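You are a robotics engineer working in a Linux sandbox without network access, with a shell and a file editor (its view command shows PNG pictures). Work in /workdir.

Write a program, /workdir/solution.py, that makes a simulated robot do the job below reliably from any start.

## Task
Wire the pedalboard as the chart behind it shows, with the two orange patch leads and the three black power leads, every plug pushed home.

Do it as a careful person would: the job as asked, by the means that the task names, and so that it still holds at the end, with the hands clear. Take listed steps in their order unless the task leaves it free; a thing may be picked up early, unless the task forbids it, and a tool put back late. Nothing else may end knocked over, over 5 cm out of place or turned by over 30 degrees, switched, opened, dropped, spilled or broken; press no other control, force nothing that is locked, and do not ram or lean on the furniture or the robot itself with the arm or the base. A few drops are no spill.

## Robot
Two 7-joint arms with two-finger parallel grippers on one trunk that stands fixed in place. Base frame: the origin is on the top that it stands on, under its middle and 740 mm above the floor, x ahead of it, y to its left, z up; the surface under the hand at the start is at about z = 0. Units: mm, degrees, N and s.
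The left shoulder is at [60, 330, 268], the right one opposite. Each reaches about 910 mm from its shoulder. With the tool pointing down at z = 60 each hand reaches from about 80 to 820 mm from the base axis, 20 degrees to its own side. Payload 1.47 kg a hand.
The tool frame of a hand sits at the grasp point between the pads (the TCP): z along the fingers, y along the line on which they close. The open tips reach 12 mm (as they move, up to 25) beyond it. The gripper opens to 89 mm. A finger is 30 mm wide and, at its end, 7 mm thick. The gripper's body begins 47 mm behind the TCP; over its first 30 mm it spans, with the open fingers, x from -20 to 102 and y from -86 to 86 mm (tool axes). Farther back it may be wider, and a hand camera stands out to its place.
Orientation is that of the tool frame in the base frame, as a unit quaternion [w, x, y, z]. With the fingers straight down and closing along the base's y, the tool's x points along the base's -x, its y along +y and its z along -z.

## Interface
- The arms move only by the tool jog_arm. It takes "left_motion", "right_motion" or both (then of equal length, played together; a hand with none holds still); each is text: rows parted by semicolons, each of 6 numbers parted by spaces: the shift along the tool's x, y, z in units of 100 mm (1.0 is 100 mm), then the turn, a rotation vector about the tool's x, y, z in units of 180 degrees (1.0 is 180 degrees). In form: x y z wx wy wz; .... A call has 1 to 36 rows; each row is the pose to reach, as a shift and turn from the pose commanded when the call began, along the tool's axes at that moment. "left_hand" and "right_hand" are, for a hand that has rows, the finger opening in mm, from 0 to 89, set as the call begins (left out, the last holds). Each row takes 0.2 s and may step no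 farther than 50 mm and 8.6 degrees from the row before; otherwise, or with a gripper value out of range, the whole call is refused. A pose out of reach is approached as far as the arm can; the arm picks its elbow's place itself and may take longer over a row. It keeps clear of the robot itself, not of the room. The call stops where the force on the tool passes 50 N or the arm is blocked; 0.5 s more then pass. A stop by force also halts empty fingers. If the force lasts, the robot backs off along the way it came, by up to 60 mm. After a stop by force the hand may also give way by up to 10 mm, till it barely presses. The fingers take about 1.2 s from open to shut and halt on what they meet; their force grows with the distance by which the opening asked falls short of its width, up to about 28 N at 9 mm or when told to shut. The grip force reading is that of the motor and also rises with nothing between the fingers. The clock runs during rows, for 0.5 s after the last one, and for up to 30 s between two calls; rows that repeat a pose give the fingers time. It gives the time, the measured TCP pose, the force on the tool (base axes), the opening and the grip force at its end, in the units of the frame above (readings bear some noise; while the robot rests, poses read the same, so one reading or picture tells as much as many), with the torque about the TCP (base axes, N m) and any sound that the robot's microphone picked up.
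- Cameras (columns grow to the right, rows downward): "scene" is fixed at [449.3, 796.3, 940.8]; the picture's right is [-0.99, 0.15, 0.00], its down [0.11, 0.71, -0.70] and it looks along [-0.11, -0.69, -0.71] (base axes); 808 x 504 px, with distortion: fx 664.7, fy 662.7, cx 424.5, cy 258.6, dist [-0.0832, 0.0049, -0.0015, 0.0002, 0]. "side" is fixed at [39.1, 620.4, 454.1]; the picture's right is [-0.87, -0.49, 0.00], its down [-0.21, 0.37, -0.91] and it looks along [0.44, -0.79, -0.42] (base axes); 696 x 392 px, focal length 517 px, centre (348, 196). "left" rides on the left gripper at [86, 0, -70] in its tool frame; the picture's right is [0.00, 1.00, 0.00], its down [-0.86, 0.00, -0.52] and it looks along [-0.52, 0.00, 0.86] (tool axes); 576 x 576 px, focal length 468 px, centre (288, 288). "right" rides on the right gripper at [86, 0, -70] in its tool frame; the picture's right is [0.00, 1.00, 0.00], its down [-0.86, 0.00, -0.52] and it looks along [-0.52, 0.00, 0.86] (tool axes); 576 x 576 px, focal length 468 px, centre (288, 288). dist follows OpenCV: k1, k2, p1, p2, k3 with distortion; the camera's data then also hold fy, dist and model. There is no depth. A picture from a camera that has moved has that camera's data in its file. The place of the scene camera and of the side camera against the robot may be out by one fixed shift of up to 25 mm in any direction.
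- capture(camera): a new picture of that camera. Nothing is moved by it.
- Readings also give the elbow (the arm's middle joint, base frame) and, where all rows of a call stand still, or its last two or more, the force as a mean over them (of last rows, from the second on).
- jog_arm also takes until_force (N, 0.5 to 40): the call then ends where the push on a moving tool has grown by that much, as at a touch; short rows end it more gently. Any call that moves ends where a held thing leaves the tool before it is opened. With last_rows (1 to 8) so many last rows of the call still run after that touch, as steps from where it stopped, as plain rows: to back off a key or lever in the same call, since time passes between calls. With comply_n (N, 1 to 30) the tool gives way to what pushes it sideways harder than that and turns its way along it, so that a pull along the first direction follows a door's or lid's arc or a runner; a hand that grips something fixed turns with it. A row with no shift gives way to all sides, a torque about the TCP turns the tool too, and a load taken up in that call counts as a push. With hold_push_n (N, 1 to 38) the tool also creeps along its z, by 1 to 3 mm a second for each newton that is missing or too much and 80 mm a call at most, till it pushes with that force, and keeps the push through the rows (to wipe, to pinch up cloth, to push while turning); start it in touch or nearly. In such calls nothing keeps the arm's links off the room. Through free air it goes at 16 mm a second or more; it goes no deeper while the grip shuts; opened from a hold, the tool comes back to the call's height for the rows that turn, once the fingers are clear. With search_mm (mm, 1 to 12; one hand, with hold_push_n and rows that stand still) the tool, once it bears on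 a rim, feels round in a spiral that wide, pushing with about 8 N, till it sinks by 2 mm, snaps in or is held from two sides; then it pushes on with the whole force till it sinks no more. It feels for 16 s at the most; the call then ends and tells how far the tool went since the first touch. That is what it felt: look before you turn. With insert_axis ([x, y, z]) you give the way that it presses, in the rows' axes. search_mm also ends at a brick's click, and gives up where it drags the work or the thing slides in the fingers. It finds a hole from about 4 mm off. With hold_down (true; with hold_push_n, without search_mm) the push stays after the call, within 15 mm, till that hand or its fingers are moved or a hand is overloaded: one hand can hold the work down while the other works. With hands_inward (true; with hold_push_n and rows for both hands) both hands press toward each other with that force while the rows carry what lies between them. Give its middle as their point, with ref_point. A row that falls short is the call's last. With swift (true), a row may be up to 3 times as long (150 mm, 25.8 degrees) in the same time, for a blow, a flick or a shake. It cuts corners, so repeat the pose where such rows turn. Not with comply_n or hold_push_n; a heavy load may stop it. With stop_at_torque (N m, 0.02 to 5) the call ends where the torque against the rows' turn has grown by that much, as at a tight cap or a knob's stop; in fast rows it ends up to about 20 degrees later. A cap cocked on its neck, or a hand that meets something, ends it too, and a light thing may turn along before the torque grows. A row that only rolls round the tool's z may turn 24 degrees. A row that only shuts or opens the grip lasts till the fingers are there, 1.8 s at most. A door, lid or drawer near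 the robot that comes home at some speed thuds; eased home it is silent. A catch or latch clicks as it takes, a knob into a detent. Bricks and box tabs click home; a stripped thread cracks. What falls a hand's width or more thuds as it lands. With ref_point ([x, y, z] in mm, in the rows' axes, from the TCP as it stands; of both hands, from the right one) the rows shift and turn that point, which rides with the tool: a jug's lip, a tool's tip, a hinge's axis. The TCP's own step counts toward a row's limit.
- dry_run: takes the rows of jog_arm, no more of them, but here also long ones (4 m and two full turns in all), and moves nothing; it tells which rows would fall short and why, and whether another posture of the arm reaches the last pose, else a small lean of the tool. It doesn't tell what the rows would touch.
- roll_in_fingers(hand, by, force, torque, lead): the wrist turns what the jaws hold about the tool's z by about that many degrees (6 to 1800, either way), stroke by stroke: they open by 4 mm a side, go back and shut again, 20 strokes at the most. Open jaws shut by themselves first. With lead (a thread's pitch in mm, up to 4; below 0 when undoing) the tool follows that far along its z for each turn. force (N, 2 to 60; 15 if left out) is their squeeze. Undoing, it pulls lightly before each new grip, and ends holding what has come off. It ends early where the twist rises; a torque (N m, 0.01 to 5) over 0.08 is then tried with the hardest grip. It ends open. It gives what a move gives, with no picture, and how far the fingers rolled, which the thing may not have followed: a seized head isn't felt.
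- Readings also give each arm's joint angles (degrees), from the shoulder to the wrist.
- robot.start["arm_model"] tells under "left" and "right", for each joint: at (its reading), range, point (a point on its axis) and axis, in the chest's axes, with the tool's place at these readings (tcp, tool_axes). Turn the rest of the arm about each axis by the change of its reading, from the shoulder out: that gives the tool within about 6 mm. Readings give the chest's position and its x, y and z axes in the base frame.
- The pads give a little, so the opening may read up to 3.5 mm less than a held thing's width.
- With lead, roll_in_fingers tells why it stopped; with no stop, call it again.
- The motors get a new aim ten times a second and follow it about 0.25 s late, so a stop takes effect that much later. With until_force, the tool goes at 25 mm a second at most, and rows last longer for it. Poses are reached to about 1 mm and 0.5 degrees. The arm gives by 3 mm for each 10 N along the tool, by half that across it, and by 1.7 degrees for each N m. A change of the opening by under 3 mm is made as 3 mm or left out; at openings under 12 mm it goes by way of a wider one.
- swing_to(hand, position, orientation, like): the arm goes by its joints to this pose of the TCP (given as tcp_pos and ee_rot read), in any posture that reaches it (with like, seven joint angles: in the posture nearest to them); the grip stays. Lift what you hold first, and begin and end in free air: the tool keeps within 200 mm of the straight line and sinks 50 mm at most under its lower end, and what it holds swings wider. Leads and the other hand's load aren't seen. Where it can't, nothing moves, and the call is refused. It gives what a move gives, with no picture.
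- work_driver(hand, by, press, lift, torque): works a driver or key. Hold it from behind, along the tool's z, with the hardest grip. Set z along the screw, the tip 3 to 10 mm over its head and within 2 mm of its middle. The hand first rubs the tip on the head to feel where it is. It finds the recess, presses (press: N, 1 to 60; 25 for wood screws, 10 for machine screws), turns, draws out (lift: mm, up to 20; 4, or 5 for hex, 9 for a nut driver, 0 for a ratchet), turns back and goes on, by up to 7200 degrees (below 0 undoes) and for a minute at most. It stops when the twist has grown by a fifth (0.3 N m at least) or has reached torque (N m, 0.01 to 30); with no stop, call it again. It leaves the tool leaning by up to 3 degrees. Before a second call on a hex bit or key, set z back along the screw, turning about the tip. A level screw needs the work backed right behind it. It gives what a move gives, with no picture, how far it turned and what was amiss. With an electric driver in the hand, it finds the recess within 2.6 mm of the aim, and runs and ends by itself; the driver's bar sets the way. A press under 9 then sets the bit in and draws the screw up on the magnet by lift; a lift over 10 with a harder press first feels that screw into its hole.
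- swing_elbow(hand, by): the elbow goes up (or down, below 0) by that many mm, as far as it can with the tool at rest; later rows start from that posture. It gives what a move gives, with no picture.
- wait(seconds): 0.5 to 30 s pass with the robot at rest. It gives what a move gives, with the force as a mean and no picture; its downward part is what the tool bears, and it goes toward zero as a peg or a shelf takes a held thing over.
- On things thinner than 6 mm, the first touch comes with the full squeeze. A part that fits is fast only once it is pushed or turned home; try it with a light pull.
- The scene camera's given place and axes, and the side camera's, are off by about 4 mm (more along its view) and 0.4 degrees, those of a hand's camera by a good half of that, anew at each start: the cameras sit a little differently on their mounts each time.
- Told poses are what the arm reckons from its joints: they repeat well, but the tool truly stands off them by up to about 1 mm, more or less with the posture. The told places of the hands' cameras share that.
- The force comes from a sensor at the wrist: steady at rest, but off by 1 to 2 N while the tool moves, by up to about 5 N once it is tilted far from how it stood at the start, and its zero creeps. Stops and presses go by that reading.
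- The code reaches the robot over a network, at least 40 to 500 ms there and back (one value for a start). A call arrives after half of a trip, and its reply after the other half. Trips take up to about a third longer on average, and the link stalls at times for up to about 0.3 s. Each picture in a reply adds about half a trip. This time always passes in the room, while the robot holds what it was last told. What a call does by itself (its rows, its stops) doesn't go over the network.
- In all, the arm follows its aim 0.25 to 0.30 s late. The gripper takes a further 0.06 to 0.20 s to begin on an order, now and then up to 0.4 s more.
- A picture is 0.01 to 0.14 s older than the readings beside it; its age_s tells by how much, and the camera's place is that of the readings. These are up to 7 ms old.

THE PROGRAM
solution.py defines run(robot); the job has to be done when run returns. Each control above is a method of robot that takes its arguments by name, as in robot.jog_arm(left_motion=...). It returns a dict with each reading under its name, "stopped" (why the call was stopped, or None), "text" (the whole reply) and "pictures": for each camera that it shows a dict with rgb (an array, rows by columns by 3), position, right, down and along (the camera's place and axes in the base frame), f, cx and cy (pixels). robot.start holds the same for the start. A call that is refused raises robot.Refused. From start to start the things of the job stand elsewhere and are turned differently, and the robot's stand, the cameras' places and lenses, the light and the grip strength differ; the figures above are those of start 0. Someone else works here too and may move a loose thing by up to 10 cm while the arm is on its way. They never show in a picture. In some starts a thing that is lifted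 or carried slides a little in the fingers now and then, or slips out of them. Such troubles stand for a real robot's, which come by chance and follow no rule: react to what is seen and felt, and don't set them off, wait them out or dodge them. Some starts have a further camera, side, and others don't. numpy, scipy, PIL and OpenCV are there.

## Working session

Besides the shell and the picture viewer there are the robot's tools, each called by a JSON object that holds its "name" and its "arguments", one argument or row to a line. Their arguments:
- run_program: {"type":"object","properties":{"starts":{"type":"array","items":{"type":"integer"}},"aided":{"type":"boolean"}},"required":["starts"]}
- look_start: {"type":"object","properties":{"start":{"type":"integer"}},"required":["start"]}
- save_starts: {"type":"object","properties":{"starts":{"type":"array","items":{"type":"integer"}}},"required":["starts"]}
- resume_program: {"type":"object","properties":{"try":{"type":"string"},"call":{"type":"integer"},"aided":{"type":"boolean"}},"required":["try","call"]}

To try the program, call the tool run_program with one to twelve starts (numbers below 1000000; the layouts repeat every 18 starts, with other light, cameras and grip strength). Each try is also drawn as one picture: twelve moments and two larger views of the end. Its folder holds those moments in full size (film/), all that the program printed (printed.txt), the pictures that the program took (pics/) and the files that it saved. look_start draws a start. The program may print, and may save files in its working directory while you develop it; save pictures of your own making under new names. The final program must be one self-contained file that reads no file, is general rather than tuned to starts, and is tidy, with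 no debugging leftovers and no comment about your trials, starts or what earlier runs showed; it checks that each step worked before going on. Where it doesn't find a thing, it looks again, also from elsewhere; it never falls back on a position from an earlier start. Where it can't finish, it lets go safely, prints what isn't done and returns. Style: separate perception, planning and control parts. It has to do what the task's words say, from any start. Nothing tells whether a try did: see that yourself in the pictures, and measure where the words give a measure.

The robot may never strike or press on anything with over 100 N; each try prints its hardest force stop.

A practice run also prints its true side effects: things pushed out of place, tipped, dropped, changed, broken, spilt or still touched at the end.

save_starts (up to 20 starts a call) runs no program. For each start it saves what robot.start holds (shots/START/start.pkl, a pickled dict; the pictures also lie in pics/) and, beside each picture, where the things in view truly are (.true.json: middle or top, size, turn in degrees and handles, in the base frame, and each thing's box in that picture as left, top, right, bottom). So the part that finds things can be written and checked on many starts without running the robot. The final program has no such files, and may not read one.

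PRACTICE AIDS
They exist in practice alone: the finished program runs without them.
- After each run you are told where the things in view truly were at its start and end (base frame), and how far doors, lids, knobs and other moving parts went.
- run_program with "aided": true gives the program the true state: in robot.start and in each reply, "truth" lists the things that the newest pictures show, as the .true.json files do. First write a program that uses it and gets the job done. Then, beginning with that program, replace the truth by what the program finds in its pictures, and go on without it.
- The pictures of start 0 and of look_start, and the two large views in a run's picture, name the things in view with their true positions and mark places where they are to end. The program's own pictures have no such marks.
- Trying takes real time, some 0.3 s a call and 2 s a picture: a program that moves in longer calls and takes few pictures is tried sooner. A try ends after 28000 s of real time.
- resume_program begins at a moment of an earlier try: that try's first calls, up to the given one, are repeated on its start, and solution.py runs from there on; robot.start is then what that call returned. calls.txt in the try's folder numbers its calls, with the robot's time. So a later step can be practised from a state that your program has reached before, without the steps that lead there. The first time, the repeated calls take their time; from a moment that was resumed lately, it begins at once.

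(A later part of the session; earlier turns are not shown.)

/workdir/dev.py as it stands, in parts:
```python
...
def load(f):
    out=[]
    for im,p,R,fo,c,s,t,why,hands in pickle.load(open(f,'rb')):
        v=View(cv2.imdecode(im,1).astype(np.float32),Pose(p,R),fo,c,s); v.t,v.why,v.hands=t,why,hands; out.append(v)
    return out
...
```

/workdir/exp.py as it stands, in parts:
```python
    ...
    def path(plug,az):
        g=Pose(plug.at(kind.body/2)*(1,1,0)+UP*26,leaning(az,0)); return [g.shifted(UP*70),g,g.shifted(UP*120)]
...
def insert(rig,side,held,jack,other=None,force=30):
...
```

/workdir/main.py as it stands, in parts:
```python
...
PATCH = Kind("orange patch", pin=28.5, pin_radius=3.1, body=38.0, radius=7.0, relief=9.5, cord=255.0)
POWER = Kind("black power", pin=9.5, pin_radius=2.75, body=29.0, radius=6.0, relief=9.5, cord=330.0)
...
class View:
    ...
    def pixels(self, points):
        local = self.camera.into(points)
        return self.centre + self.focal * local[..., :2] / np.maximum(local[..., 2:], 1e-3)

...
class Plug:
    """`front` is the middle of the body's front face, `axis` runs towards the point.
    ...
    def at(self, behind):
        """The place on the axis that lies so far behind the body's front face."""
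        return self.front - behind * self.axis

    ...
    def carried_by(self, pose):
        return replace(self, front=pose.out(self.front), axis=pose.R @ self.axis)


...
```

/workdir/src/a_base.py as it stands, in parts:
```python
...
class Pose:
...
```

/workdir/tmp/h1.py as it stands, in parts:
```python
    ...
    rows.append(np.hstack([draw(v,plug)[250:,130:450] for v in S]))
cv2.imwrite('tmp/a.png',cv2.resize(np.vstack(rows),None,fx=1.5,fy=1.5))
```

```bash
cd /workdir; for s in 31 26; do echo "=== $s"; grep -vE "^___|in-hand error|hanging off|  shut True|\[done\]|  lying|  close|has a plug upright" runs/020_start$s/printed.txt | cut -c1-170; done; for s in 42 35 21 22; do echo "=== $s"; grep -vE "^___|in-hand error|hanging off|  shut True|\[done\]|  lying|  close|has a plug upright|push True|is plugged|taken up" runs/020_start$s/printed.txt | cut -c1-170; done
```

```text
=== 31
40 s: the board is at [397.7 -81.2  64.2], the wall at y = -489
61 s: the right hand has taken up the orange patch lead
171 s:   push True miss [-0.6  1.1 -3.1]  it sank and bears again, or is held fro
173 s: TUNER OUT is plugged
192 s:   push True miss [ 0.2 -1.8 -3.5] it sank and bears again, or is held from
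194 s: FUZZ IN is plugged
224 s: the left hand has taken up the black power lead
358 s: the fingers missed the hanging plug
438 s:   push False miss [-0.4 -7.   2.8] 
454 s:   push False miss [ 0.3 -1.4  1.2] 
473 s:   push True miss [-0.1 -0.9 -5.1]  it sank and bears again, or is held fro
475 s: supply 12V is plugged
501 s:   push False miss [-0.1 -6.7 -4.7] it sank and bears again, or is held from
510 s:   push False miss [ 0.4 -7.5 -4.5] it sank and bears again, or is held from
539 s:   push False miss [ 5.7 -2.7 -4.7] 
556 s:   push False miss [15.1 -7.1 -5.2] 
584 s:   push False miss [ 1.3 -1.2 -4.8] 
601 s:   push False miss [-0.2 -4.4 -6.3] 
603 s: the plug did not snap into FUZZ 12V
615 s:     pull_out/next_step: None heard pop
615 s:     REFUSED right [  5.   -0.2  16.3 132.8  39.4  43.8  83.1] -> [-11.   -0.2  32.3 132.8  39.5  43.8  83. ] at [466.8 -92.  164.2]
615 s:     REFUSED right [  5.   -0.2  16.3 132.8  39.4  43.8  83.1] -> [ -3.   -0.2  24.3 132.8  39.4  43.8  83.1] at [466.8 -92.  164.2]
615 s:     REFUSED right [  5.   -0.2  16.3 132.8  39.4  43.8  83.1] -> [-11.   -0.2  32.3 132.8  39.5  43.8  83. ] at [466.8 -92.  164.2]
615 s:     REFUSED right [  5.   -0.2  16.3 132.8  39.4  43.8  83.1] -> [ -3.   -0.2  24.3 132.8  39.4  43.8  83.1] at [466.8 -92.  164.2]
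615 s:     REFUSED right [  5.   -0.2  16.3 132.8  39.4  43.8  83.1] -> [-11.   -0.2  32.3 132.8  39.5  43.8  83. ] at [466.8 -92.  164.2]
615 s:     REFUSED right [  5.   -0.2  16.3 132.8  39.4  43.8  83.1] -> [ -3.   -0.2  24.3 132.8  39.4  43.8  83.1] at [466.8 -92.  164.2]
615 s:     REFUSED right [  5.   -0.2  16.3 132.8  39.4  43.8  83.1] -> [-11.   -0.2  32.3 132.8  39.5  43.8  83. ] at [466.8 -92.  164.2]
615 s:     REFUSED right [  5.   -0.2  16.3 132.8  39.4  43.8  83.1] -> [ -3.   -0.2  24.3 132.8  39.4  43.8  83.1] at [466.8 -92.  164.2]
615 s: the robot refuses the move
615 s:     REFUSED right [  5.   -0.2  16.3 132.8  39.4  43.8  83.1] -> [-11.   -0.2  32.3 132.8  39.5  43.8  83. ] at [466.8 -92.  164.2]
615 s:     REFUSED right [  5.   -0.2  16.3 132.8  39.4  43.8  83.1] -> [ -3.   -0.2  24.3 132.8  39.4  43.8  83.1] at [466.8 -92.  164.2]
615 s:     REFUSED right [  5.   -0.2  16.3 132.8  39.4  43.8  83.1] -> [-11.   -0.2  32.3 132.8  39.5  43.8  83. ] at [466.8 -92.  164.2]
615 s:     REFUSED right [  5.   -0.2  16.3 132.8  39.4  43.8  83.1] -> [ -3.   -0.2  24.3 132.8  39.4  43.8  83.1] at [466.8 -92.  164.2]
615 s:     REFUSED right [  5.   -0.2  16.3 132.8  39.4  43.8  83.1] -> [-11.   -0.2  32.3 132.8  39.5  43.8  83. ] at [466.8 -92.  164.2]
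615 s:     REFUSED right [  5.   -0.2  16.3 132.8  39.4  43.8  83.1] -> [ -3.   -0.2  24.3 132.8  39.4  43.8  83.1] at [466.8 -92.  164.2]
615 s:     REFUSED right [  5.   -0.2  16.3 132.8  39.4  43.8  83.1] -> [-11.   -0.2  32.3 132.8  39.5  43.8  83. ] at [466.8 -92.  164.2]
615 s:     REFUSED right [  5.   -0.2  16.3 132.8  39.4  43.8  83.1] -> [ -3.   -0.2  24.3 132.8  39.4  43.8  83.1] at [466.8 -92.  164.2]
615 s: the robot refuses the move
615 s:     REFUSED right [  5.   -0.2  16.3 132.8  39.4  43.8  83.1] -> [-11.   -0.2  32.3 132.8  39.5  43.8  83. ] at [466.8 -92.  164.2]
615 s:     REFUSED right [  5.   -0.2  16.3 132.8  39.4  43.8  83.1] -> [ -3.   -0.2  24.3 132.8  39.4  43.8  83.1] at [466.8 -92.  164.2]
615 s:     REFUSED right [  5.   -0.2  16.3 132.8  39.4  43.8  83.1] -> [-11.   -0.2  32.3 132.8  39.5  43.8  83. ] at [466.8 -92.  164.2]
615 s:     REFUSED right [  5.   -0.2  16.3 132.8  39.4  43.8  83.1] -> [ -3.   -0.2  24.3 132.8  39.4  43.8  83.1] at [466.8 -92.  164.2]
615 s:     REFUSED right [  5.   -0.2  16.3 132.8  39.4  43.8  83.1] -> [-11.   -0.2  32.3 132.8  39.5  43.8  83. ] at [466.8 -92.  164.2]
615 s:     REFUSED right [  5.   -0.2  16.3 132.8  39.4  43.8  83.1] -> [ -3.   -0.2  24.3 132.8  39.4  43.8  83.1] at [466.8 -92.  164.2]
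615 s:     REFUSED right [  5.   -0.2  16.3 132.8  39.4  43.8  83.1] -> [-11.   -0.2  32.3 132.8  39.5  43.8  83. ] at [466.8 -92.  164.2]
615 s:     REFUSED right [  5.   -0.2  16.3 132.8  39.4  43.8  83.1] -> [ -3.   -0.2  24.3 132.8  39.4  43.8  83.1] at [466.8 -92.  164.2]
615 s: the robot refuses the move
615 s:     REFUSED right [  5.   -0.2  16.3 132.8  39.4  43.8  83.1] -> [-11.   -0.2  32.3 132.8  39.5  43.8  83. ] at [466.8 -92.  164.2]
615 s:     REFUSED right [  5.   -0.2  16.3 132.8  39.4  43.8  83.1] -> [ -3.   -0.2  24.3 132.8  39.4  43.8  83.1] at [466.8 -92.  164.2]
615 s:     REFUSED right [  5.   -0.2  16.3 132.8  39.4  43.8  83.1] -> [-11.   -0.2  32.3 132.8  39.5  43.8  83. ] at [466.8 -92.  164.2]
615 s:     REFUSED right [  5.   -0.2  16.3 132.8  39.4  43.8  83.1] -> [ -3.   -0.2  24.3 132.8  39.4  43.8  83.1] at [466.8 -92.  164.2]
615 s:     REFUSED right [  5.   -0.2  16.3 132.8  39.4  43.8  83.1] -> [-11.   -0.2  32.3 132.8  39.5  43.8  83. ] at [466.8 -92.  164.2]
615 s:     REFUSED right [  5.   -0.2  16.3 132.8  39.4  43.8  83.1] -> [ -3.   -0.2  24.3 132.8  39.4  43.8  83.1] at [466.8 -92.  164.2]
615 s:     REFUSED right [  5.   -0.2  16.3 132.8  39.4  43.8  83.1] -> [-11.   -0.2  32.3 132.8  39.5  43.8  83. ] at [466.8 -92.  164.2]
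615 s:     REFUSED right [  5.   -0.2  16.3 132.8  39.4  43.8  83.1] -> [ -3.   -0.2  24.3 132.8  39.4  43.8  83.1] at [466.8 -92.  164.2]
615 s: the robot refuses the move
626 s:     glide/let_go: stopped in row 2 (left hand): the force on the tool changed by as much as was asked; the c heard None
643 s:     glide/let_go: stopped in row 3 (right hand): the force on the tool changed by as much as was asked; the  heard None
674 s: the right hand has taken up the orange patch lead
777 s:   push True miss [ 0.2  0.5 -1.1]  it sank and bears again, or is held fro
778 s: FUZZ OUT is plugged
800 s:   push True miss [ 0.6 -2.2 -3.6] it sank and bears again, or is held from
802 s: ECHO IN is plugged
832 s: the left hand has taken up the black power lead
930 s:   push False miss [ 0.3 -1.4 -2.9] it sank and bears again, or is held from
939 s:   push False miss [ 0.4 -1.5 -2.6] it sank and bears again, or is held from
962 s:   push False miss [ 0.4 -0.5 -2.8] it sank and bears again, or is held from
970 s:   push False miss [ 0.7 -0.4 -2.9] it sank and bears again, or is held from
995 s:   push False miss [ 0.5  0.1 -2.3] it sank and bears again, or is held from
1003 s:   push False miss [ 0.3 -0.7 -2.7] it sank and bears again, or is held from
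1005 s: the plug did not snap into supply 9V
1073 s:   push False miss [ 0.1 -1.6  1.4] 
1082 s:   push False miss [ 0.4 -0.9  0.8] it sank and bears again, or is held from
1099 s:   push True miss [ 0.6  0.1 -3. ] it sank and bears again, or is held from
1100 s: supply 9V is plugged
1135 s:   push False miss [-1.7  2.4  3.5] 
1152 s:   push False miss [-0.7  5.1  1.9] 
1182 s:   push False miss [6.7 0.8 3.7] 
1199 s:   push False miss [-0.1  2.4  2.6] 
1228 s:   push False miss [-4.5 -2.5  1.5] 
1244 s:   push False miss [-11.3  -3.1   1. ] 
1246 s: the plug did not snap into TUNER 9V
1258 s:     pull_out/next_step: None heard pop
1315 s:   push True miss [ 0.3 -0.8 -1.3] it sank and bears again, or is held from
1317 s: supply 9V is plugged
1340 s:   push True miss [-0.7  1.2 -6.1]  it sank and bears again, or is held fro
1341 s: TUNER 9V is plugged
1374 s: the left hand has taken up the black power lead
1472 s:   push True miss [-0.6  1.5 -5.8]  it sank and bears again, or is held fro
1473 s: supply 18V is plugged
1497 s:   push True miss [ 0.8 -0.9 -1.8] it sank and bears again, or is held from
1499 s: ECHO 18V is plugged
1555 s: no black power lead is to be seen where a hand can take it
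1593 s: no black power lead is to be seen where a hand can take it
1630 s: no black power lead is to be seen where a hand can take it
1669 s: no black power lead is to be seen where a hand can take it
1706 s: no black power lead is to be seen where a hand can take it
1745 s: no black power lead is to be seen where a hand can take it
standing 8
=== 26
40 s: the board is at [398.6 -79.8  64.7], the wall at y = -486
58 s: the right hand has taken up the orange patch lead
165 s:   push True miss [-0.6  1.4 -4.5]  it sank and bears again, or is held fro
166 s: TUNER OUT is plugged
190 s:   push True miss [-0.4 -3.1 -4.9] it sank and bears again, or is held from
191 s: FUZZ IN is plugged
221 s: the left hand has taken up the black power lead
378 s:   push False miss [-0.4  2.3  1.4] 
388 s:   push True miss [ 0.1 -1.1 -7.8]  it sank and bears again, or is held fro
389 s: supply 12V is plugged
409 s:   push True miss [-0.7 -2.5 -2.6] it sank and bears again, or is held from
410 s: FUZZ 12V is plugged
444 s: the right hand has taken up the orange patch lead
600 s:   push True miss [-0.5  2.8 -2.8]  it sank and bears again, or is held fro
601 s: FUZZ OUT is plugged
604 s:     draw_away/plug_in: stopped in row 2 (right hand): the force on the tool changed by as much as was asked; the  heard None
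605 s:     glide/draw_away: stopped in row 1 (right hand): the force on the tool changed by as much as was asked; the  heard None
605 s: stopped in row 1 (right hand): the force on the tool changed by as much as was asked; the commanded pose now lies on the row's line, as far along as the tool got
620 s:   push True miss [-0.7 -2.1 -2.8] it sank and bears again, or is held from
621 s: ECHO IN is plugged
633 s:     move/_with_growing_caution: stopped (right hand): the force on the tool passed its limit at 63 N (the readings are fro heard None
633 s: stopped (right hand): the force on the tool passed its limit at 63 N (the readings are from after the stop); the commanded pose is now the measured one
634 s:     move/_with_growing_caution: stopped (right hand): the force on the tool passed its limit at 60 N (the readings are fro heard None
634 s: stopped (right hand): the force on the tool passed its limit at 60 N (the readings are from after the stop); the commanded pose is now the measured one
636 s:     move/_with_growing_caution: stopped (right hand): the force on the tool passed its limit at 60 N (the readings are fro heard None
636 s: stopped (right hand): the force on the tool passed its limit at 60 N (the readings are from after the stop); the commanded pose is now the measured one
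637 s:     move/_with_growing_caution: stopped (right hand): the force on the tool passed its limit at 63 N (the readings are fro heard None
637 s: stopped (right hand): the force on the tool passed its limit at 63 N (the readings are from after the stop); the commanded pose is now the measured one
638 s:     move/_with_growing_caution: None heard pop, thud, thud
655 s: the left hand has taken up the black power lead
749 s:   push True miss [-0.8 -1.2 -2.2] it sank and bears again, or is held from
751 s: supply 9V is plugged
773 s:   push True miss [-0.4  0.9 -1.4]  it sank and bears again, or is held fro
774 s: TUNER 9V is plugged
800 s: FUZZ 12V is empty
815 s: supply 9V is empty
817 s: FUZZ OUT is empty
839 s: the left hand has taken up the black power lead
941 s:   push True miss [-0.4  1.1 -2.1]  it sank and bears again, or is held fro
942 s: supply 18V is plugged
977 s:   push False miss [-0.1  3.2  1.6] 
987 s:   push True miss [-0.7 -1.3 -5.7] it sank and bears again, or is held from
988 s: ECHO 18V is plugged
1004 s:     pull_out/next_step: stopped in row 2 (right hand): the force on the tool changed by as much as was asked; the  heard None
1014 s: the fingers did not get hold of the plug in supply 12V
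1020 s:     pull_out/next_step: stopped in row 2 (right hand): the force on the tool changed by as much as was asked; the  heard None
1030 s: the fingers did not get hold of the plug in supply 12V
1037 s:     pull_out/next_step: stopped in row 2 (right hand): the force on the tool changed by as much as was asked; the  heard None
1047 s: the fingers did not get hold of the plug in supply 12V
1059 s:     pull_out/next_step: None heard pop
1117 s:   push True miss [-0.9  2.2 -4.5]  it sank and bears again, or is held fro
1118 s: supply 12V is plugged
1138 s:   push True miss [-0.4  0.2 -1. ] it sank and bears again, or is held from
1139 s: FUZZ 12V is plugged
1142 s:     draw_away/plug_in: stopped in row 2 (left hand): the force on the tool changed by as much as was asked; the c heard None
1144 s:     glide/draw_away: stopped in row 1 (left hand): the force on the tool changed by as much as was asked; the c heard None
1144 s: stopped in row 1 (left hand): the force on the tool changed by as much as was asked; the commanded pose now lies on the row's line, as far along as the tool got
1146 s:     move/_with_growing_caution: stopped (left hand): the force on the tool passed its limit at 64 N (the readings are from heard None
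1146 s: stopped (left hand): the force on the tool passed its limit at 64 N (the readings are from after the stop); the commanded pose is now the measured one
1148 s:     move/_with_growing_caution: stopped (left hand): the force on the tool passed its limit at 77 N (the readings are from heard None
1148 s: stopped (left hand): the force on the tool passed its limit at 77 N (the readings are from after the stop); the commanded pose is now the measured one
1153 s:     move/_with_growing_caution: stopped (left hand): the force on the tool passed its limit at 68 N (the readings are from heard None
1153 s: stopped (left hand): the force on the tool passed its limit at 68 N (the readings are from after the stop); the commanded pose is now the measured one
1158 s:     move/_with_growing_caution: stopped (left hand): the force on the tool passed its limit at 61 N (the readings are from heard None
1158 s: stopped (left hand): the force on the tool passed its limit at 61 N (the readings are from after the stop); the commanded pose is now the measured one
1162 s:     move/_with_growing_caution: stopped (left hand): the force on the tool passed its limit at 78 N (the readings are from heard None
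1162 s: stopped (left hand): the force on the tool passed its limit at 78 N (the readings are from after the stop); the commanded pose is now the measured one
1166 s:     move/_with_growing_caution: stopped (left hand): the force on the tool passed its limit at 64 N (the readings are from heard None
1166 s: stopped (left hand): the force on the tool passed its limit at 64 N (the readings are from after the stop); the commanded pose is now the measured one
1180 s:     pull_out/next_step: None heard pop
1187 s:     move/_with_growing_caution: stopped (right hand): the held thing left the tool; the commanded pose is now the measured heard thud
1187 s: stopped (right hand): the held thing left the tool; the commanded pose is now the measured one
1187 s: the plug has slipped out of the right hand
1188 s:     move/_with_growing_caution: stopped (left hand): the force on the tool passed its limit at 61 N (the readings are from heard None
1188 s: stopped (left hand): the force on the tool passed its limit at 61 N (the readings are from after the stop); the commanded pose is now the measured one
1189 s:     move/_with_growing_caution: stopped (left hand): the force on the tool passed its limit at 63 N (the readings are from heard None
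1189 s: stopped (left hand): the force on the tool passed its limit at 63 N (the readings are from after the stop); the commanded pose is now the measured one
1190 s:     move/_with_growing_caution: stopped (left hand): the force on the tool passed its limit at 59 N (the readings are from heard None
1190 s: stopped (left hand): the force on the tool passed its limit at 59 N (the readings are from after the stop); the commanded pose is now the measured one
1192 s:     move/_with_growing_caution: stopped (left hand): the force on the tool passed its limit at 62 N (the readings are from heard None
1192 s: stopped (left hand): the force on the tool passed its limit at 62 N (the readings are from after the stop); the commanded pose is now the measured one
1193 s:     move/_with_growing_caution: stopped (left hand): the force on the tool passed its limit at 74 N (the readings are from heard None
Traceback (most recent call last):
  File "/workdir/main.py", line 1229, in _with_growing_caution
    return move()
  File "/workdir/main.py", line 1243, in move
    self.swing(side, found[1])
    ~~~~~~~~~~^^^^^^^^^^^^^^^^
  File "/workdir/main.py", line 1222, in swing
    raise Trouble(stopped)
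main.Trouble: stopped (left hand): the force on the tool passed its limit at 74 N (the readings are from after the stop); the commanded pose is now the measured one
standing 7
=== 42
48 s: the board is at [298.1 -80.6  64.4], the wall at y = -487
384 s:   push False miss [-0.   3.1  1. ] 
764 s:   push False miss [0.  1.9 1.5] 
981 s:   shut False score 0.54 tilt 30 opening 0.0
989 s: the fingers missed the hanging plug
1102 s:   push False miss [-3.6  4.  -0.3] 
1119 s:   push False miss [ 2.1  4.1 -6.2] 
1130 s:     slide_up/slide_up: stopped in row 3 (left hand): the force on the tool changed by as much as was asked; the c heard None
1132 s:     slide_up/slide_up: stopped in row 1 (left hand): the force on the tool changed by as much as was asked; the c heard None
1152 s:   push False miss [ 5.4  2.3 -6.3] 
1169 s:   push False miss [ 7.7 -3.9 -5.9] 
1179 s:     slide_up/slide_up: stopped in row 1 (left hand): the force on the tool changed by as much as was asked; the c heard None
1181 s:     slide_up/slide_up: stopped in row 1 (left hand): the force on the tool changed by as much as was asked; the c heard None
1201 s:   push False miss [ 7.2 -0.5 -6.2] 
1218 s:   push False miss [ 5.8  0.7 -6.1] 
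1220 s: the plug did not snap into ECHO 18V
1233 s:     pull_out/next_step: None heard pop
standing 10
=== 35
43 s: the board is at [ 347.6 -129.2   64.3], the wall at y = -533
756 s:   push False miss [1.  1.5 3.1] 
919 s:   push False miss [0.3 1.  1.5] 
standing 10
=== 21
42 s: the board is at [396.9 -79.6  64.1], the wall at y = -486
205 s:   push False miss [-5.9 -1.7 23.8] 
224 s:   push False miss [  4.   -7.5 -13.4] it sank and bears again, or is held from
256 s:   push False miss [  6.1   4.  -13.2] 
273 s:   push False miss [ 10.4   6.2 -13.6] 
304 s:   push False miss [ -0.6   6.2 -12.3] 
321 s:   push False miss [ -2.3  13.1 -12.3] 
324 s: the plug did not snap into FUZZ IN
337 s:     pull_out/next_step: None heard pop
337 s: the plug has slipped out of the right hand
343 s:     move/_with_growing_caution: stopped (left hand): the held thing left the tool; the commanded pose is now the measured  heard thud
343 s: stopped (left hand): the held thing left the tool; the commanded pose is now the measured one
343 s: the plug has slipped out of the left hand
349 s:     pick/next_step: None heard thud
645 s:   push False miss [ 1.5 -2.6  2.2] 
662 s:   push False miss [0.9 0.3 1.3] 
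803 s: the fingers missed the hanging plug
931 s:   push False miss [ -1.6  12.5 -11.9] 
948 s:   push False miss [ -6.4  13.  -12.4] 
965 s:   push False miss [ 1.1  5.6 -4.5]  it sank and bears again, or is held fro
976 s:   push False miss [  5.   12.6 -10.7]  it sank and bears again, or is held fro
997 s:   push False miss [-3.4  6.7 -5.6]  it sank and bears again, or is held fro
1006 s:   push False miss [-4.6 14.  -9.5]  it sank and bears again, or is held fro
1010 s: the plug did not snap into FUZZ OUT
1261 s:   push False miss [1.3 2.3 3.1] 
1278 s:   push False miss [1.  0.7 1.9] 
standing 10
=== 22
40 s: the board is at [398.6 -80.   64.6], the wall at y = -488
202 s:   push False miss [-1.4 -6.3 22.3] 
219 s:   push False miss [  0.5  -8.9 -11.5] it sank and bears again, or is held from
249 s:   push False miss [ -7.    2.2 -12.6] 
266 s:   push False miss [ -8.5   9.1 -12.7] 
296 s:   push False miss [ -7.4  -4.1 -12.4] 
313 s:   push False miss [-12.7  -5.3 -12.5] 
316 s: the plug did not snap into FUZZ IN
329 s:     pull_out/next_step: None heard pop
732 s:   push False miss [-5.7  2.2 23.8] 
749 s:   push False miss [-10.7  -1.   18.7] 
774 s:   push False miss [ -1.4 -10.1 -13.2] it sank and bears again, or is held from
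791 s:   push False miss [  3.3 -10.2 -13.6] 
822 s:   push False miss [  1.5   6.4 -13.8] 
838 s:   push False miss [ -1.3   9.3 -13.4] 
841 s: the plug did not snap into ECHO IN
853 s:     pull_out/next_step: None heard pop
1100 s:   push False miss [-0.6  2.   2.2] 
1141 s:     pick_plug/pick_among: stopped in row 1 (left hand): the force on the tool changed by as much as was asked; the c heard None
standing 10
```

```bash
cd /workdir && for s in 21 22 31 42; do echo "=== $s"; grep -E "over\]|hung\]|  shut|missed|hanging off|did not snap" runs/020_start$s/printed.txt | cut -c1-100 | sed 's/in-hand error//; s/ opening/ o/' | awk '{printf "%s |", $0; if (NR%2==0) print ""}' | sed 's/   */ /g'; echo; done
```

```text
=== 21
72 s: [hung] right [ 1.6 -0.6 0.1] tilt 77 vs 74 o 13.6 |100 s: hanging off [ 4.1 -2.5 -5. ] tilt 4 score 0.70 |
109 s: shut True score 0.68 tilt 6 o 14.0 |140 s: hanging off [ 0.5 18.7 -5.6] tilt 10 score 0.67 |
150 s: shut True score 0.68 tilt 10 o 14.0 |164 s: [over] right [ 0.2 -0.1 0.4] tilt 0 vs 1 o 14.0 |
187 s: [over] left [ 0.1 0.4 -1.4] tilt 5 vs 0 o 14.0 |235 s: [over] left [ 2. 0.9 -15.7] tilt 71 vs 1 o 14.0 |
284 s: [over] left [ 1.5 0.8 -16.4] tilt 74 vs 0 o 14.0 |324 s: the plug did not snap into FUZZ IN |
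332 s: shut True score 0.00 tilt 0 o 14.0 |383 s: [hung] right [-0.9 -0.2 0.3] tilt 47 vs 45 o 14.0 |
402 s: hanging off [ 7. -9.6 -3.7] tilt 6 score 0.69 |412 s: shut True score 0.69 tilt 6 o 13.6 |
439 s: hanging off [-13.8 21.8 -2.3] tilt 23 score 0.68 |451 s: shut True score 0.68 tilt 23 o 14.0 |
465 s: [over] right [1.1 0.4 0.5] tilt 1 vs 0 o 14.0 |487 s: [over] left [ 0.4 1.2 -0.5] tilt 1 vs 0 o 13.6 |
540 s: [hung] left [-0.5 -0.4 -1.2] tilt 45 vs 45 o 11.6 |568 s: hanging off [ 5.2 9.4 -2. ] tilt 4 score 0.75 |
575 s: shut True score 0.78 tilt 5 o 11.6 |605 s: hanging off [-12.3 -6.7 6.5] tilt 33 score 0.75 |
613 s: shut True score 0.77 tilt 33 o 11.6 |626 s: [over] right [ 0.2 -0.2 -0. ] tilt 3 vs 0 o 11.6 |
674 s: [over] right [-1.1 -0.3 -2. ] tilt 2 vs 0 o 11.6 |696 s: [over] left [0.1 0.6 0.2] tilt 1 vs 0 o 11.6 |
747 s: [hung] right [ 2.6 -0.1 -1.7] tilt 46 vs 45 o 14.0 |767 s: hanging off [-26.3 -18. -6.5] tilt 20 score 0.67 |
789 s: hanging off [-26.5 -17.9 -6.7] tilt 20 score 0.67 |803 s: the fingers missed the hanging plug |
803 s: [hung] right [ 3.1 0. -1.7] tilt 46 vs 45 o 14.0 |822 s: hanging off [ 11.4 -29.1 -8.1] tilt 22 score 0.70 |
832 s: shut True score 0.69 tilt 23 o 14.0 |864 s: hanging off [-7.7 21. 11.8] tilt 34 score 0.68 |
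886 s: hanging off [-7.3 21.5 11.5] tilt 34 score 0.68 |896 s: shut True score 0.50 tilt 35 o 14.0 |
911 s: [over] right [-11.2 -0.5 5.2] tilt 21 vs 0 o 13.6 |960 s: [over] right [-8. 0.3 2.9] tilt 10 vs 0 o 13.6 |
989 s: [over] right [-10.1 -0.2 1.3] tilt 10 vs 0 o 13.6 |1010 s: the plug did not snap into FUZZ OUT |
1037 s: hanging off [11. 21.6 7.7] tilt 32 score 0.67 |1044 s: shut True score 0.69 tilt 32 o 14.0 |
1059 s: [over] right [1. 0.2 0.9] tilt 1 vs 0 o 14.0 |1084 s: [over] left [-0.5 0.2 -0.8] tilt 3 vs 0 o 14.0 |
1133 s: [hung] left [ 0.2 -0.5 -0.2] tilt 75 vs 75 o 11.6 |1152 s: hanging off [ 4.3 -1.8 1.8] tilt 4 score 0.75 |
1161 s: shut True score 0.78 tilt 4 o 11.6 |1192 s: hanging off [-21.9 -12.1 0.6] tilt 15 score 0.72 |
1202 s: shut True score 0.76 tilt 16 o 11.6 |1218 s: [over] left [ 0.4 1.3 -0.4] tilt 2 vs 0 o 11.2 |
1242 s: [over] right [ 0.3 -0.4 -0.1] tilt 1 vs 0 o 11.6 |1290 s: [over] right [-0.9 -0.3 -1.8] tilt 2 vs 0 o 11.6 |
1344 s: [hung] left [-0.2 -0.1 0.3] tilt 75 vs 75 o 11.6 |1364 s: hanging off [ 3.3 -2.8 1.5] tilt 4 score 0.74 |
1373 s: shut True score 0.79 tilt 3 o 11.6 |1403 s: hanging off [-19.2 -11.8 0.5] tilt 16 score 0.73 |
1414 s: shut True score 0.76 tilt 16 o 11.6 |1431 s: [over] right [ 0.5 -0.4 0.3] tilt 1 vs 0 o 11.6 |
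1454 s: [over] left [-0.2 1. -1.2] tilt 2 vs 0 o 11.6 |
=== 22
66 s: [hung] right [-0.2 -0.2 0.2] tilt 60 vs 60 o 14.1 |101 s: hanging off [ 2.9 -11.8 -6. ] tilt 5 score 0.68 |
111 s: shut True score 0.69 tilt 7 o 13.7 |140 s: hanging off [-2.3 20.3 -2.2] tilt 19 score 0.63 |
149 s: shut True score 0.66 tilt 19 o 14.1 |163 s: [over] right [ 0. -0.5 -0.1] tilt 0 vs 0 o 14.1 |
183 s: [over] left [ 2. -0.5 -2.8] tilt 4 vs 0 o 13.7 |229 s: [over] left [ 1.4 -0.2 -14.8] tilt 73 vs 0 o 13.7 |
276 s: [over] left [ 0.6 -0.7 -16.5] tilt 76 vs 0 o 13.7 |316 s: the plug did not snap into FUZZ IN |
323 s: shut True score 0.00 tilt 0 o 14.1 |362 s: hanging off [-27.3 -34.1 7.3] tilt 39 score 0.68 |
372 s: shut True score 0.67 tilt 40 o 13.7 |390 s: [over] right [ 1.2 -0.1 2.7] tilt 1 vs 0 o 13.7 |
412 s: [over] left [-0.7 -0. -3.1] tilt 1 vs 0 o 13.7 |459 s: [hung] left [-0.8 0.3 0.6] tilt 45 vs 45 o 11.5 |
484 s: hanging off [19.4 14.6 3.2] tilt 12 score 0.74 |492 s: shut True score 0.65 tilt 11 o 11.5 |
521 s: hanging off [-28.7 -20.1 7.1] tilt 31 score 0.69 |530 s: shut True score 0.69 tilt 31 o 11.5 |
542 s: [over] right [ 0.2 0. -0.4] tilt 2 vs 0 o 11.5 |564 s: [over] left [ 1.2 -0. -1.4] tilt 0 vs 0 o 11.5 |
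608 s: [hung] right [ 1.3 -0.1 -0.9] tilt 46 vs 45 o 14.1 |626 s: hanging off [ 5.8 -10.4 -4.8] tilt 4 score 0.69 |
635 s: shut True score 0.67 tilt 6 o 14.1 |665 s: hanging off [-0.7 20.6 -2. ] tilt 25 score 0.63 |
676 s: shut True score 0.63 tilt 25 o 14.1 |689 s: [over] right [-0.3 0.5 -2.7] tilt 1 vs 0 o 14.1 |
714 s: [over] left [ 1.6 0.1 -3.2] tilt 4 vs 0 o 14.1 |761 s: [over] left [ 3.8 -0. -7. ] tilt 30 vs 0 o 14.1 |
801 s: [over] left [ 2.1 0.4 -18.3] tilt 75 vs 0 o 13.7 |841 s: the plug did not snap into ECHO IN |
848 s: shut True score 0.00 tilt 0 o 14.1 |885 s: hanging off [-24.6 -32.7 5. ] tilt 30 score 0.69 |
895 s: shut True score 0.68 tilt 31 o 14.1 |910 s: [over] right [1.7 0. 1.6] tilt 2 vs 0 o 14.1 |
934 s: [over] left [ 0.4 -0. -3. ] tilt 2 vs 0 o 14.1 |980 s: [hung] left [ 0.3 -0.1 -0. ] tilt 76 vs 75 o 11.1 |
998 s: hanging off [ 4.8 -3.4 0.7] tilt 3 score 0.74 |1007 s: shut True score 0.76 tilt 2 o 11.5 |
1035 s: hanging off [-19.9 -13.9 1.2] tilt 16 score 0.68 |1046 s: shut True score 0.72 tilt 16 o 11.1 |
1059 s: [over] left [ 0.8 0.2 -1.6] tilt 1 vs 0 o 11.1 |1082 s: [over] right [0.1 0. 0.7] tilt 1 vs 0 o 11.5 |
1153 s: [hung] left [-1.5 0.9 -0.1] tilt 75 vs 75 o 11.1 |1170 s: hanging off [25.3 -2. 7.8] tilt 13 score 0.77 |
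1179 s: shut True score 0.78 tilt 14 o 11.5 |1208 s: hanging off [-36.9 -26.9 2.4] tilt 15 score 0.67 |
1229 s: hanging off [-47.4 1. -0.7] tilt 15 score 0.62 |1238 s: shut True score 0.66 tilt 15 o 11.5 |
1253 s: [over] right [-0.1 -0.7 -0.3] tilt 1 vs 0 o 11.5 |1277 s: [over] left [ 0.3 -0.2 -1.8] tilt 1 vs 0 o 11.5 |

=== 31
71 s: [hung] right [ 2.2 -0.2 0.2] tilt 75 vs 75 o 13.7 |106 s: hanging off [-2.1 -8.7 -4.5] tilt 8 score 0.68 |
116 s: shut True score 0.68 tilt 9 o 14.0 |142 s: hanging off [ 6.2 19.2 -2.8] tilt 14 score 0.63 |
152 s: shut True score 0.62 tilt 15 o 13.7 |166 s: [over] right [-1.4 -0.8 -0.6] tilt 2 vs 0 o 13.7 |
187 s: [over] left [ 2.3 -0.2 -2.4] tilt 3 vs 0 o 14.0 |235 s: [hung] left [ 0.9 -0.2 0.1] tilt 75 vs 75 o 11.2 |
254 s: hanging off [41.2 16.7 28.7] tilt 39 score 0.74 |277 s: hanging off [-12.4 36.5 25.3] tilt 39 score 0.74 |
287 s: shut True score 0.71 tilt 39 o 11.5 |320 s: hanging off [ 40.3 -35.3 9. ] tilt 34 score 0.55 |
338 s: hanging off [ 40.5 -35. 8.8] tilt 33 score 0.55 |358 s: the fingers missed the hanging plug |
376 s: hanging off [46.2 -9.9 5.5] tilt 32 score 0.54 |394 s: hanging off [ 46.2 -10. 5.5] tilt 32 score 0.54 |
403 s: shut True score 0.50 tilt 27 o 11.5 |419 s: [over] right [-1.7 -0.1 1.4] tilt 5 vs 0 o 11.2 |
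464 s: [over] right [-4.7 -0.7 -1.8] tilt 3 vs 0 o 11.5 |489 s: [over] left [-7.7 0.2 2.3] tilt 7 vs 0 o 11.5 |
520 s: [over] left [-10.2 0.3 -5.7] tilt 38 vs 0 o 11.5 |566 s: [over] left [-9.3 0.2 -5.8] tilt 40 vs 0 o 11.5 |
603 s: the plug did not snap into FUZZ 12V |611 s: shut True score 0.00 tilt 0 o 11.5 |
683 s: [hung] right [-0. -0.1 0. ] tilt 75 vs 75 o 13.7 |709 s: hanging off [-3.9 -4.3 -3.2] tilt 4 score 0.68 |
718 s: shut True score 0.66 tilt 7 o 14.0 |748 s: hanging off [-1.1 18. -3.3] tilt 12 score 0.66 |
758 s: shut True score 0.67 tilt 12 o 14.0 |772 s: [over] right [-0.7 -0.2 1.6] tilt 1 vs 0 o 14.0 |
795 s: [over] left [ 2. 0.5 -2.3] tilt 3 vs 0 o 14.0 |842 s: [hung] left [ 0.9 -0.1 0.5] tilt 75 vs 75 o 11.2 |
861 s: hanging off [15.7 -2.4 6.5] tilt 5 score 0.75 |868 s: shut True score 0.81 tilt 5 o 11.5 |
897 s: hanging off [-22.8 -10.7 0.8] tilt 13 score 0.68 |907 s: shut True score 0.70 tilt 13 o 11.5 |
922 s: [over] left [ 1.2 0.5 -1.9] tilt 1 vs 0 o 11.5 |952 s: [over] left [-1.6 0.1 -6.1] tilt 3 vs 0 o 11.5 |
981 s: [over] left [-1.6 0.6 -5.2] tilt 1 vs 0 o 11.5 |1005 s: the plug did not snap into supply 9V |
1031 s: hanging off [-22.2 -14.6 5.3] tilt 25 score 0.71 |1041 s: shut True score 0.73 tilt 25 o 11.5 |
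1055 s: [over] left [ 0.6 0.5 -1.1] tilt 2 vs 0 o 11.5 |1094 s: [over] left [-0.6 0.1 -2.3] tilt 4 vs 0 o 11.2 |
1117 s: [over] right [-0.2 -0.5 1.9] tilt 3 vs 0 o 11.2 |1164 s: [over] right [-1.2 -0.8 -1.7] tilt 8 vs 0 o 11.5 |
1209 s: [over] right [-2.5 -0.3 -2.8] tilt 29 vs 0 o 11.5 |1246 s: the plug did not snap into TUNER 9V |
1254 s: shut True score 0.00 tilt 0 o 11.5 |1285 s: hanging off [-6.6 6.2 11.5] tilt 32 score 0.73 |
1296 s: shut True score 0.74 tilt 32 o 11.5 |1310 s: [over] left [ 1. 0. -0.4] tilt 1 vs 0 o 11.5 |
1334 s: [over] right [-0.9 -0.6 0.7] tilt 2 vs 0 o 11.5 |1385 s: [hung] left [2.3 0.4 0.1] tilt 75 vs 75 o 11.2 |
1404 s: hanging off [-0.5 -7.9 1.2] tilt 6 score 0.75 |1413 s: shut True score 0.80 tilt 5 o 11.5 |
1442 s: hanging off [-13.9 -5.7 3.2] tilt 16 score 0.69 |1451 s: shut True score 0.73 tilt 15 o 11.5 |
1466 s: [over] right [-1.3 -1. 1.5] tilt 1 vs 0 o 11.5 |1491 s: [over] left [ 0.3 0.1 -1.4] tilt 1 vs 0 o 11.5 |

=== 42
86 s: [hung] right [2.3 0.1 2.1] tilt 17 vs 45 o 13.5 |124 s: hanging off [ 6.7 -31.7 12.5] tilt 4 score 0.68 |
136 s: shut True score 0.68 tilt 5 o 13.9 |169 s: hanging off [-1.2 19.7 3. ] tilt 37 score 0.63 |
181 s: shut True score 0.60 tilt 37 o 13.5 |198 s: [over] right [-0.6 0. -0.4] tilt 0 vs 0 o 13.5 |
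221 s: [over] left [ 0.5 0.1 -0.5] tilt 1 vs 0 o 13.5 |276 s: [hung] left [0.7 0.8 0.3] tilt 34 vs 33 o 11.6 |
296 s: hanging off [ 5.3 3.4 -1.5] tilt 3 score 0.73 |305 s: shut True score 0.74 tilt 5 o 11.6 |
340 s: hanging off [-6.9 -5.9 7.3] tilt 34 score 0.73 |351 s: shut True score 0.75 tilt 34 o 11.6 |
364 s: [over] right [ 0.1 -0.1 -0.8] tilt 2 vs 0 o 11.6 |408 s: [over] left [-0.6 -0.2 -1.5] tilt 0 vs 0 o 11.6 |
458 s: [hung] right [ 3.6 -0.3 0.6] tilt 75 vs 75 o 13.9 |509 s: hanging off [ -5. -10.4 -4.7] tilt 5 score 0.70 |
520 s: shut True score 0.70 tilt 5 o 13.9 |550 s: hanging off [-0.3 19.4 -1.8] tilt 12 score 0.67 |
560 s: shut True score 0.70 tilt 12 o 13.9 |575 s: [over] right [-0.8 0.2 0.8] tilt 0 vs 0 o 13.9 |
600 s: [over] left [ 1.8 0.4 -2.3] tilt 1 vs 0 o 13.9 |653 s: [hung] left [0.9 0.6 0.1] tilt 34 vs 33 o 11.6 |
674 s: hanging off [13.1 1.1 -1.6] tilt 3 score 0.71 |684 s: shut True score 0.75 tilt 4 o 11.6 |
717 s: hanging off [-5.3 -6.9 7.4] tilt 34 score 0.74 |728 s: shut True score 0.75 tilt 34 o 11.6 |
744 s: [over] left [ 0.3 0.3 -2.2] tilt 0 vs 0 o 11.6 |792 s: [over] right [-0.1 -0.6 -0.7] tilt 2 vs 0 o 11.6 |
855 s: [hung] left [-15. 1.4 22.8] tilt 33 vs 67 o 3.3 |875 s: hanging off [ 1.3 3.9 11.3] tilt 18 score 0.73 |
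902 s: hanging off [-4.9 -0.8 11. ] tilt 19 score 0.75 |912 s: shut True score 0.74 tilt 19 o 11.6 |
948 s: hanging off [ 32.4 -16.3 9.6] tilt 32 score 0.66 |968 s: hanging off [ 32.2 -16.1 9.7] tilt 31 score 0.66 |
981 s: shut False score 0.54 tilt 30 o 0.0 |989 s: the fingers missed the hanging plug |
1008 s: hanging off [ 6.9 -37.6 5.3] tilt 30 score 0.66 |1029 s: hanging off [ 6.9 -37.1 5.5] tilt 31 score 0.66 |
1040 s: shut True score 0.53 tilt 30 o 11.6 |1056 s: [over] right [-1.1 -0.8 -0.7] tilt 3 vs 0 o 11.6 |
1083 s: [over] left [-12.1 1. 1.1] tilt 2 vs 0 o 11.6 |1132 s: [over] left [-14. -0.3 -3.9] tilt 40 vs 0 o 11.2 |
1181 s: [over] left [-14.3 0.3 -3.6] tilt 39 vs 0 o 11.2 |1220 s: the plug did not snap into ECHO 18V |
1229 s: shut True score 0.00 tilt 0 o 11.6 |1264 s: hanging off [ 22.1 -26. 18.9] tilt 45 score 0.70 |
1280 s: shut True score 0.73 tilt 45 o 11.6 |1296 s: [over] right [ 0.3 -0.5 0.8] tilt 1 vs 0 o 11.6 |
1324 s: [over] left [ 0.2 -0.5 -2.4] tilt 2 vs 0 o 11.6 |
```

```bash
cd /workdir && python3 - <<'E'
import sys; sys.path.insert(0,'/workdir')
from dev import *
def draw(v):
    im=(255*(v.rgb/255)**0.6).astype(np.uint8)[:,:,::-1].copy(); p,R,o,(f,a)=v.hands[v.side]; k=PATCH if o>12.7 else POWER
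    plug=Plug(k,f,a).carried_by(Pose(p,R))
    for q in (plug.point,plug.front,plug.at(k.body),plug.rear): cv2.circle(im,tuple(int(round(a)) for a in v.pixels(q)),2,(0,255,0),-1)
    im=im[130:576,168:408].copy(); cv2.putText(im,f'{v.t:.0f} {v.why}',(4,18),0,0.6,(0,255,255),2); return im
rows=[]
for s,ts in ((22,(111,163,183,229,492,542,564,714)),(31,(403,419,464,489,520,922,952,1117))):
    V=[v for v in load(f'runs/020_start{s}/views.pkl') if v.why in('shut_on','slide_up')]
    rows.append(np.hstack([draw(min(V,key=lambda v:abs(v.t-t))) for t in ts]))
cv2.imwrite('tmp/a.png',np.vstack(rows))
E
ls runs/020_start26/film; grep -nE " (59[0-9]|6[0-3][0-9])\.[0-9] s" runs/020_start26/calls.txt | head -30 | cut -c1-60 | paste - - -
```

```text
00_0s.png
01_50s.png
02_112s.png
03_175s.png
04_258s.png
05_404s.png
06_595s.png
07_666s.png
08_768s.png
09_898s.png
10_1106s.png
11_1193s.png
308:308 591.5 s jog_arm	309:309 594.5 s jog_arm	310:310 594.6 s capture
311:311 594.9 s capture	312:312 600.1 s jog_arm	313:313 601.2 s jog_arm
314:314 603.8 s jog_arm	315:315 605.3 s jog_arm	316:316 607.0 s jog_arm
317:317 608.9 s jog_arm	318:318 610.5 s jog_arm	319:319 613.3 s jog_arm
320:320 613.5 s capture	321:321 613.9 s capture	322:322 619.5 s jog_arm
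323:323 620.7 s jog_arm	324:324 623.6 s jog_arm	325:325 629.5 s jog_arm
326:326 629.7 s capture	327:327 631.7 s swing_to	328:328 633.1 s swing_to
329:329 634.3 s swing_to	330:330 635.5 s swing_to	331:331 636.7 s swing_to
332:332 638.4 s swing_to		
```

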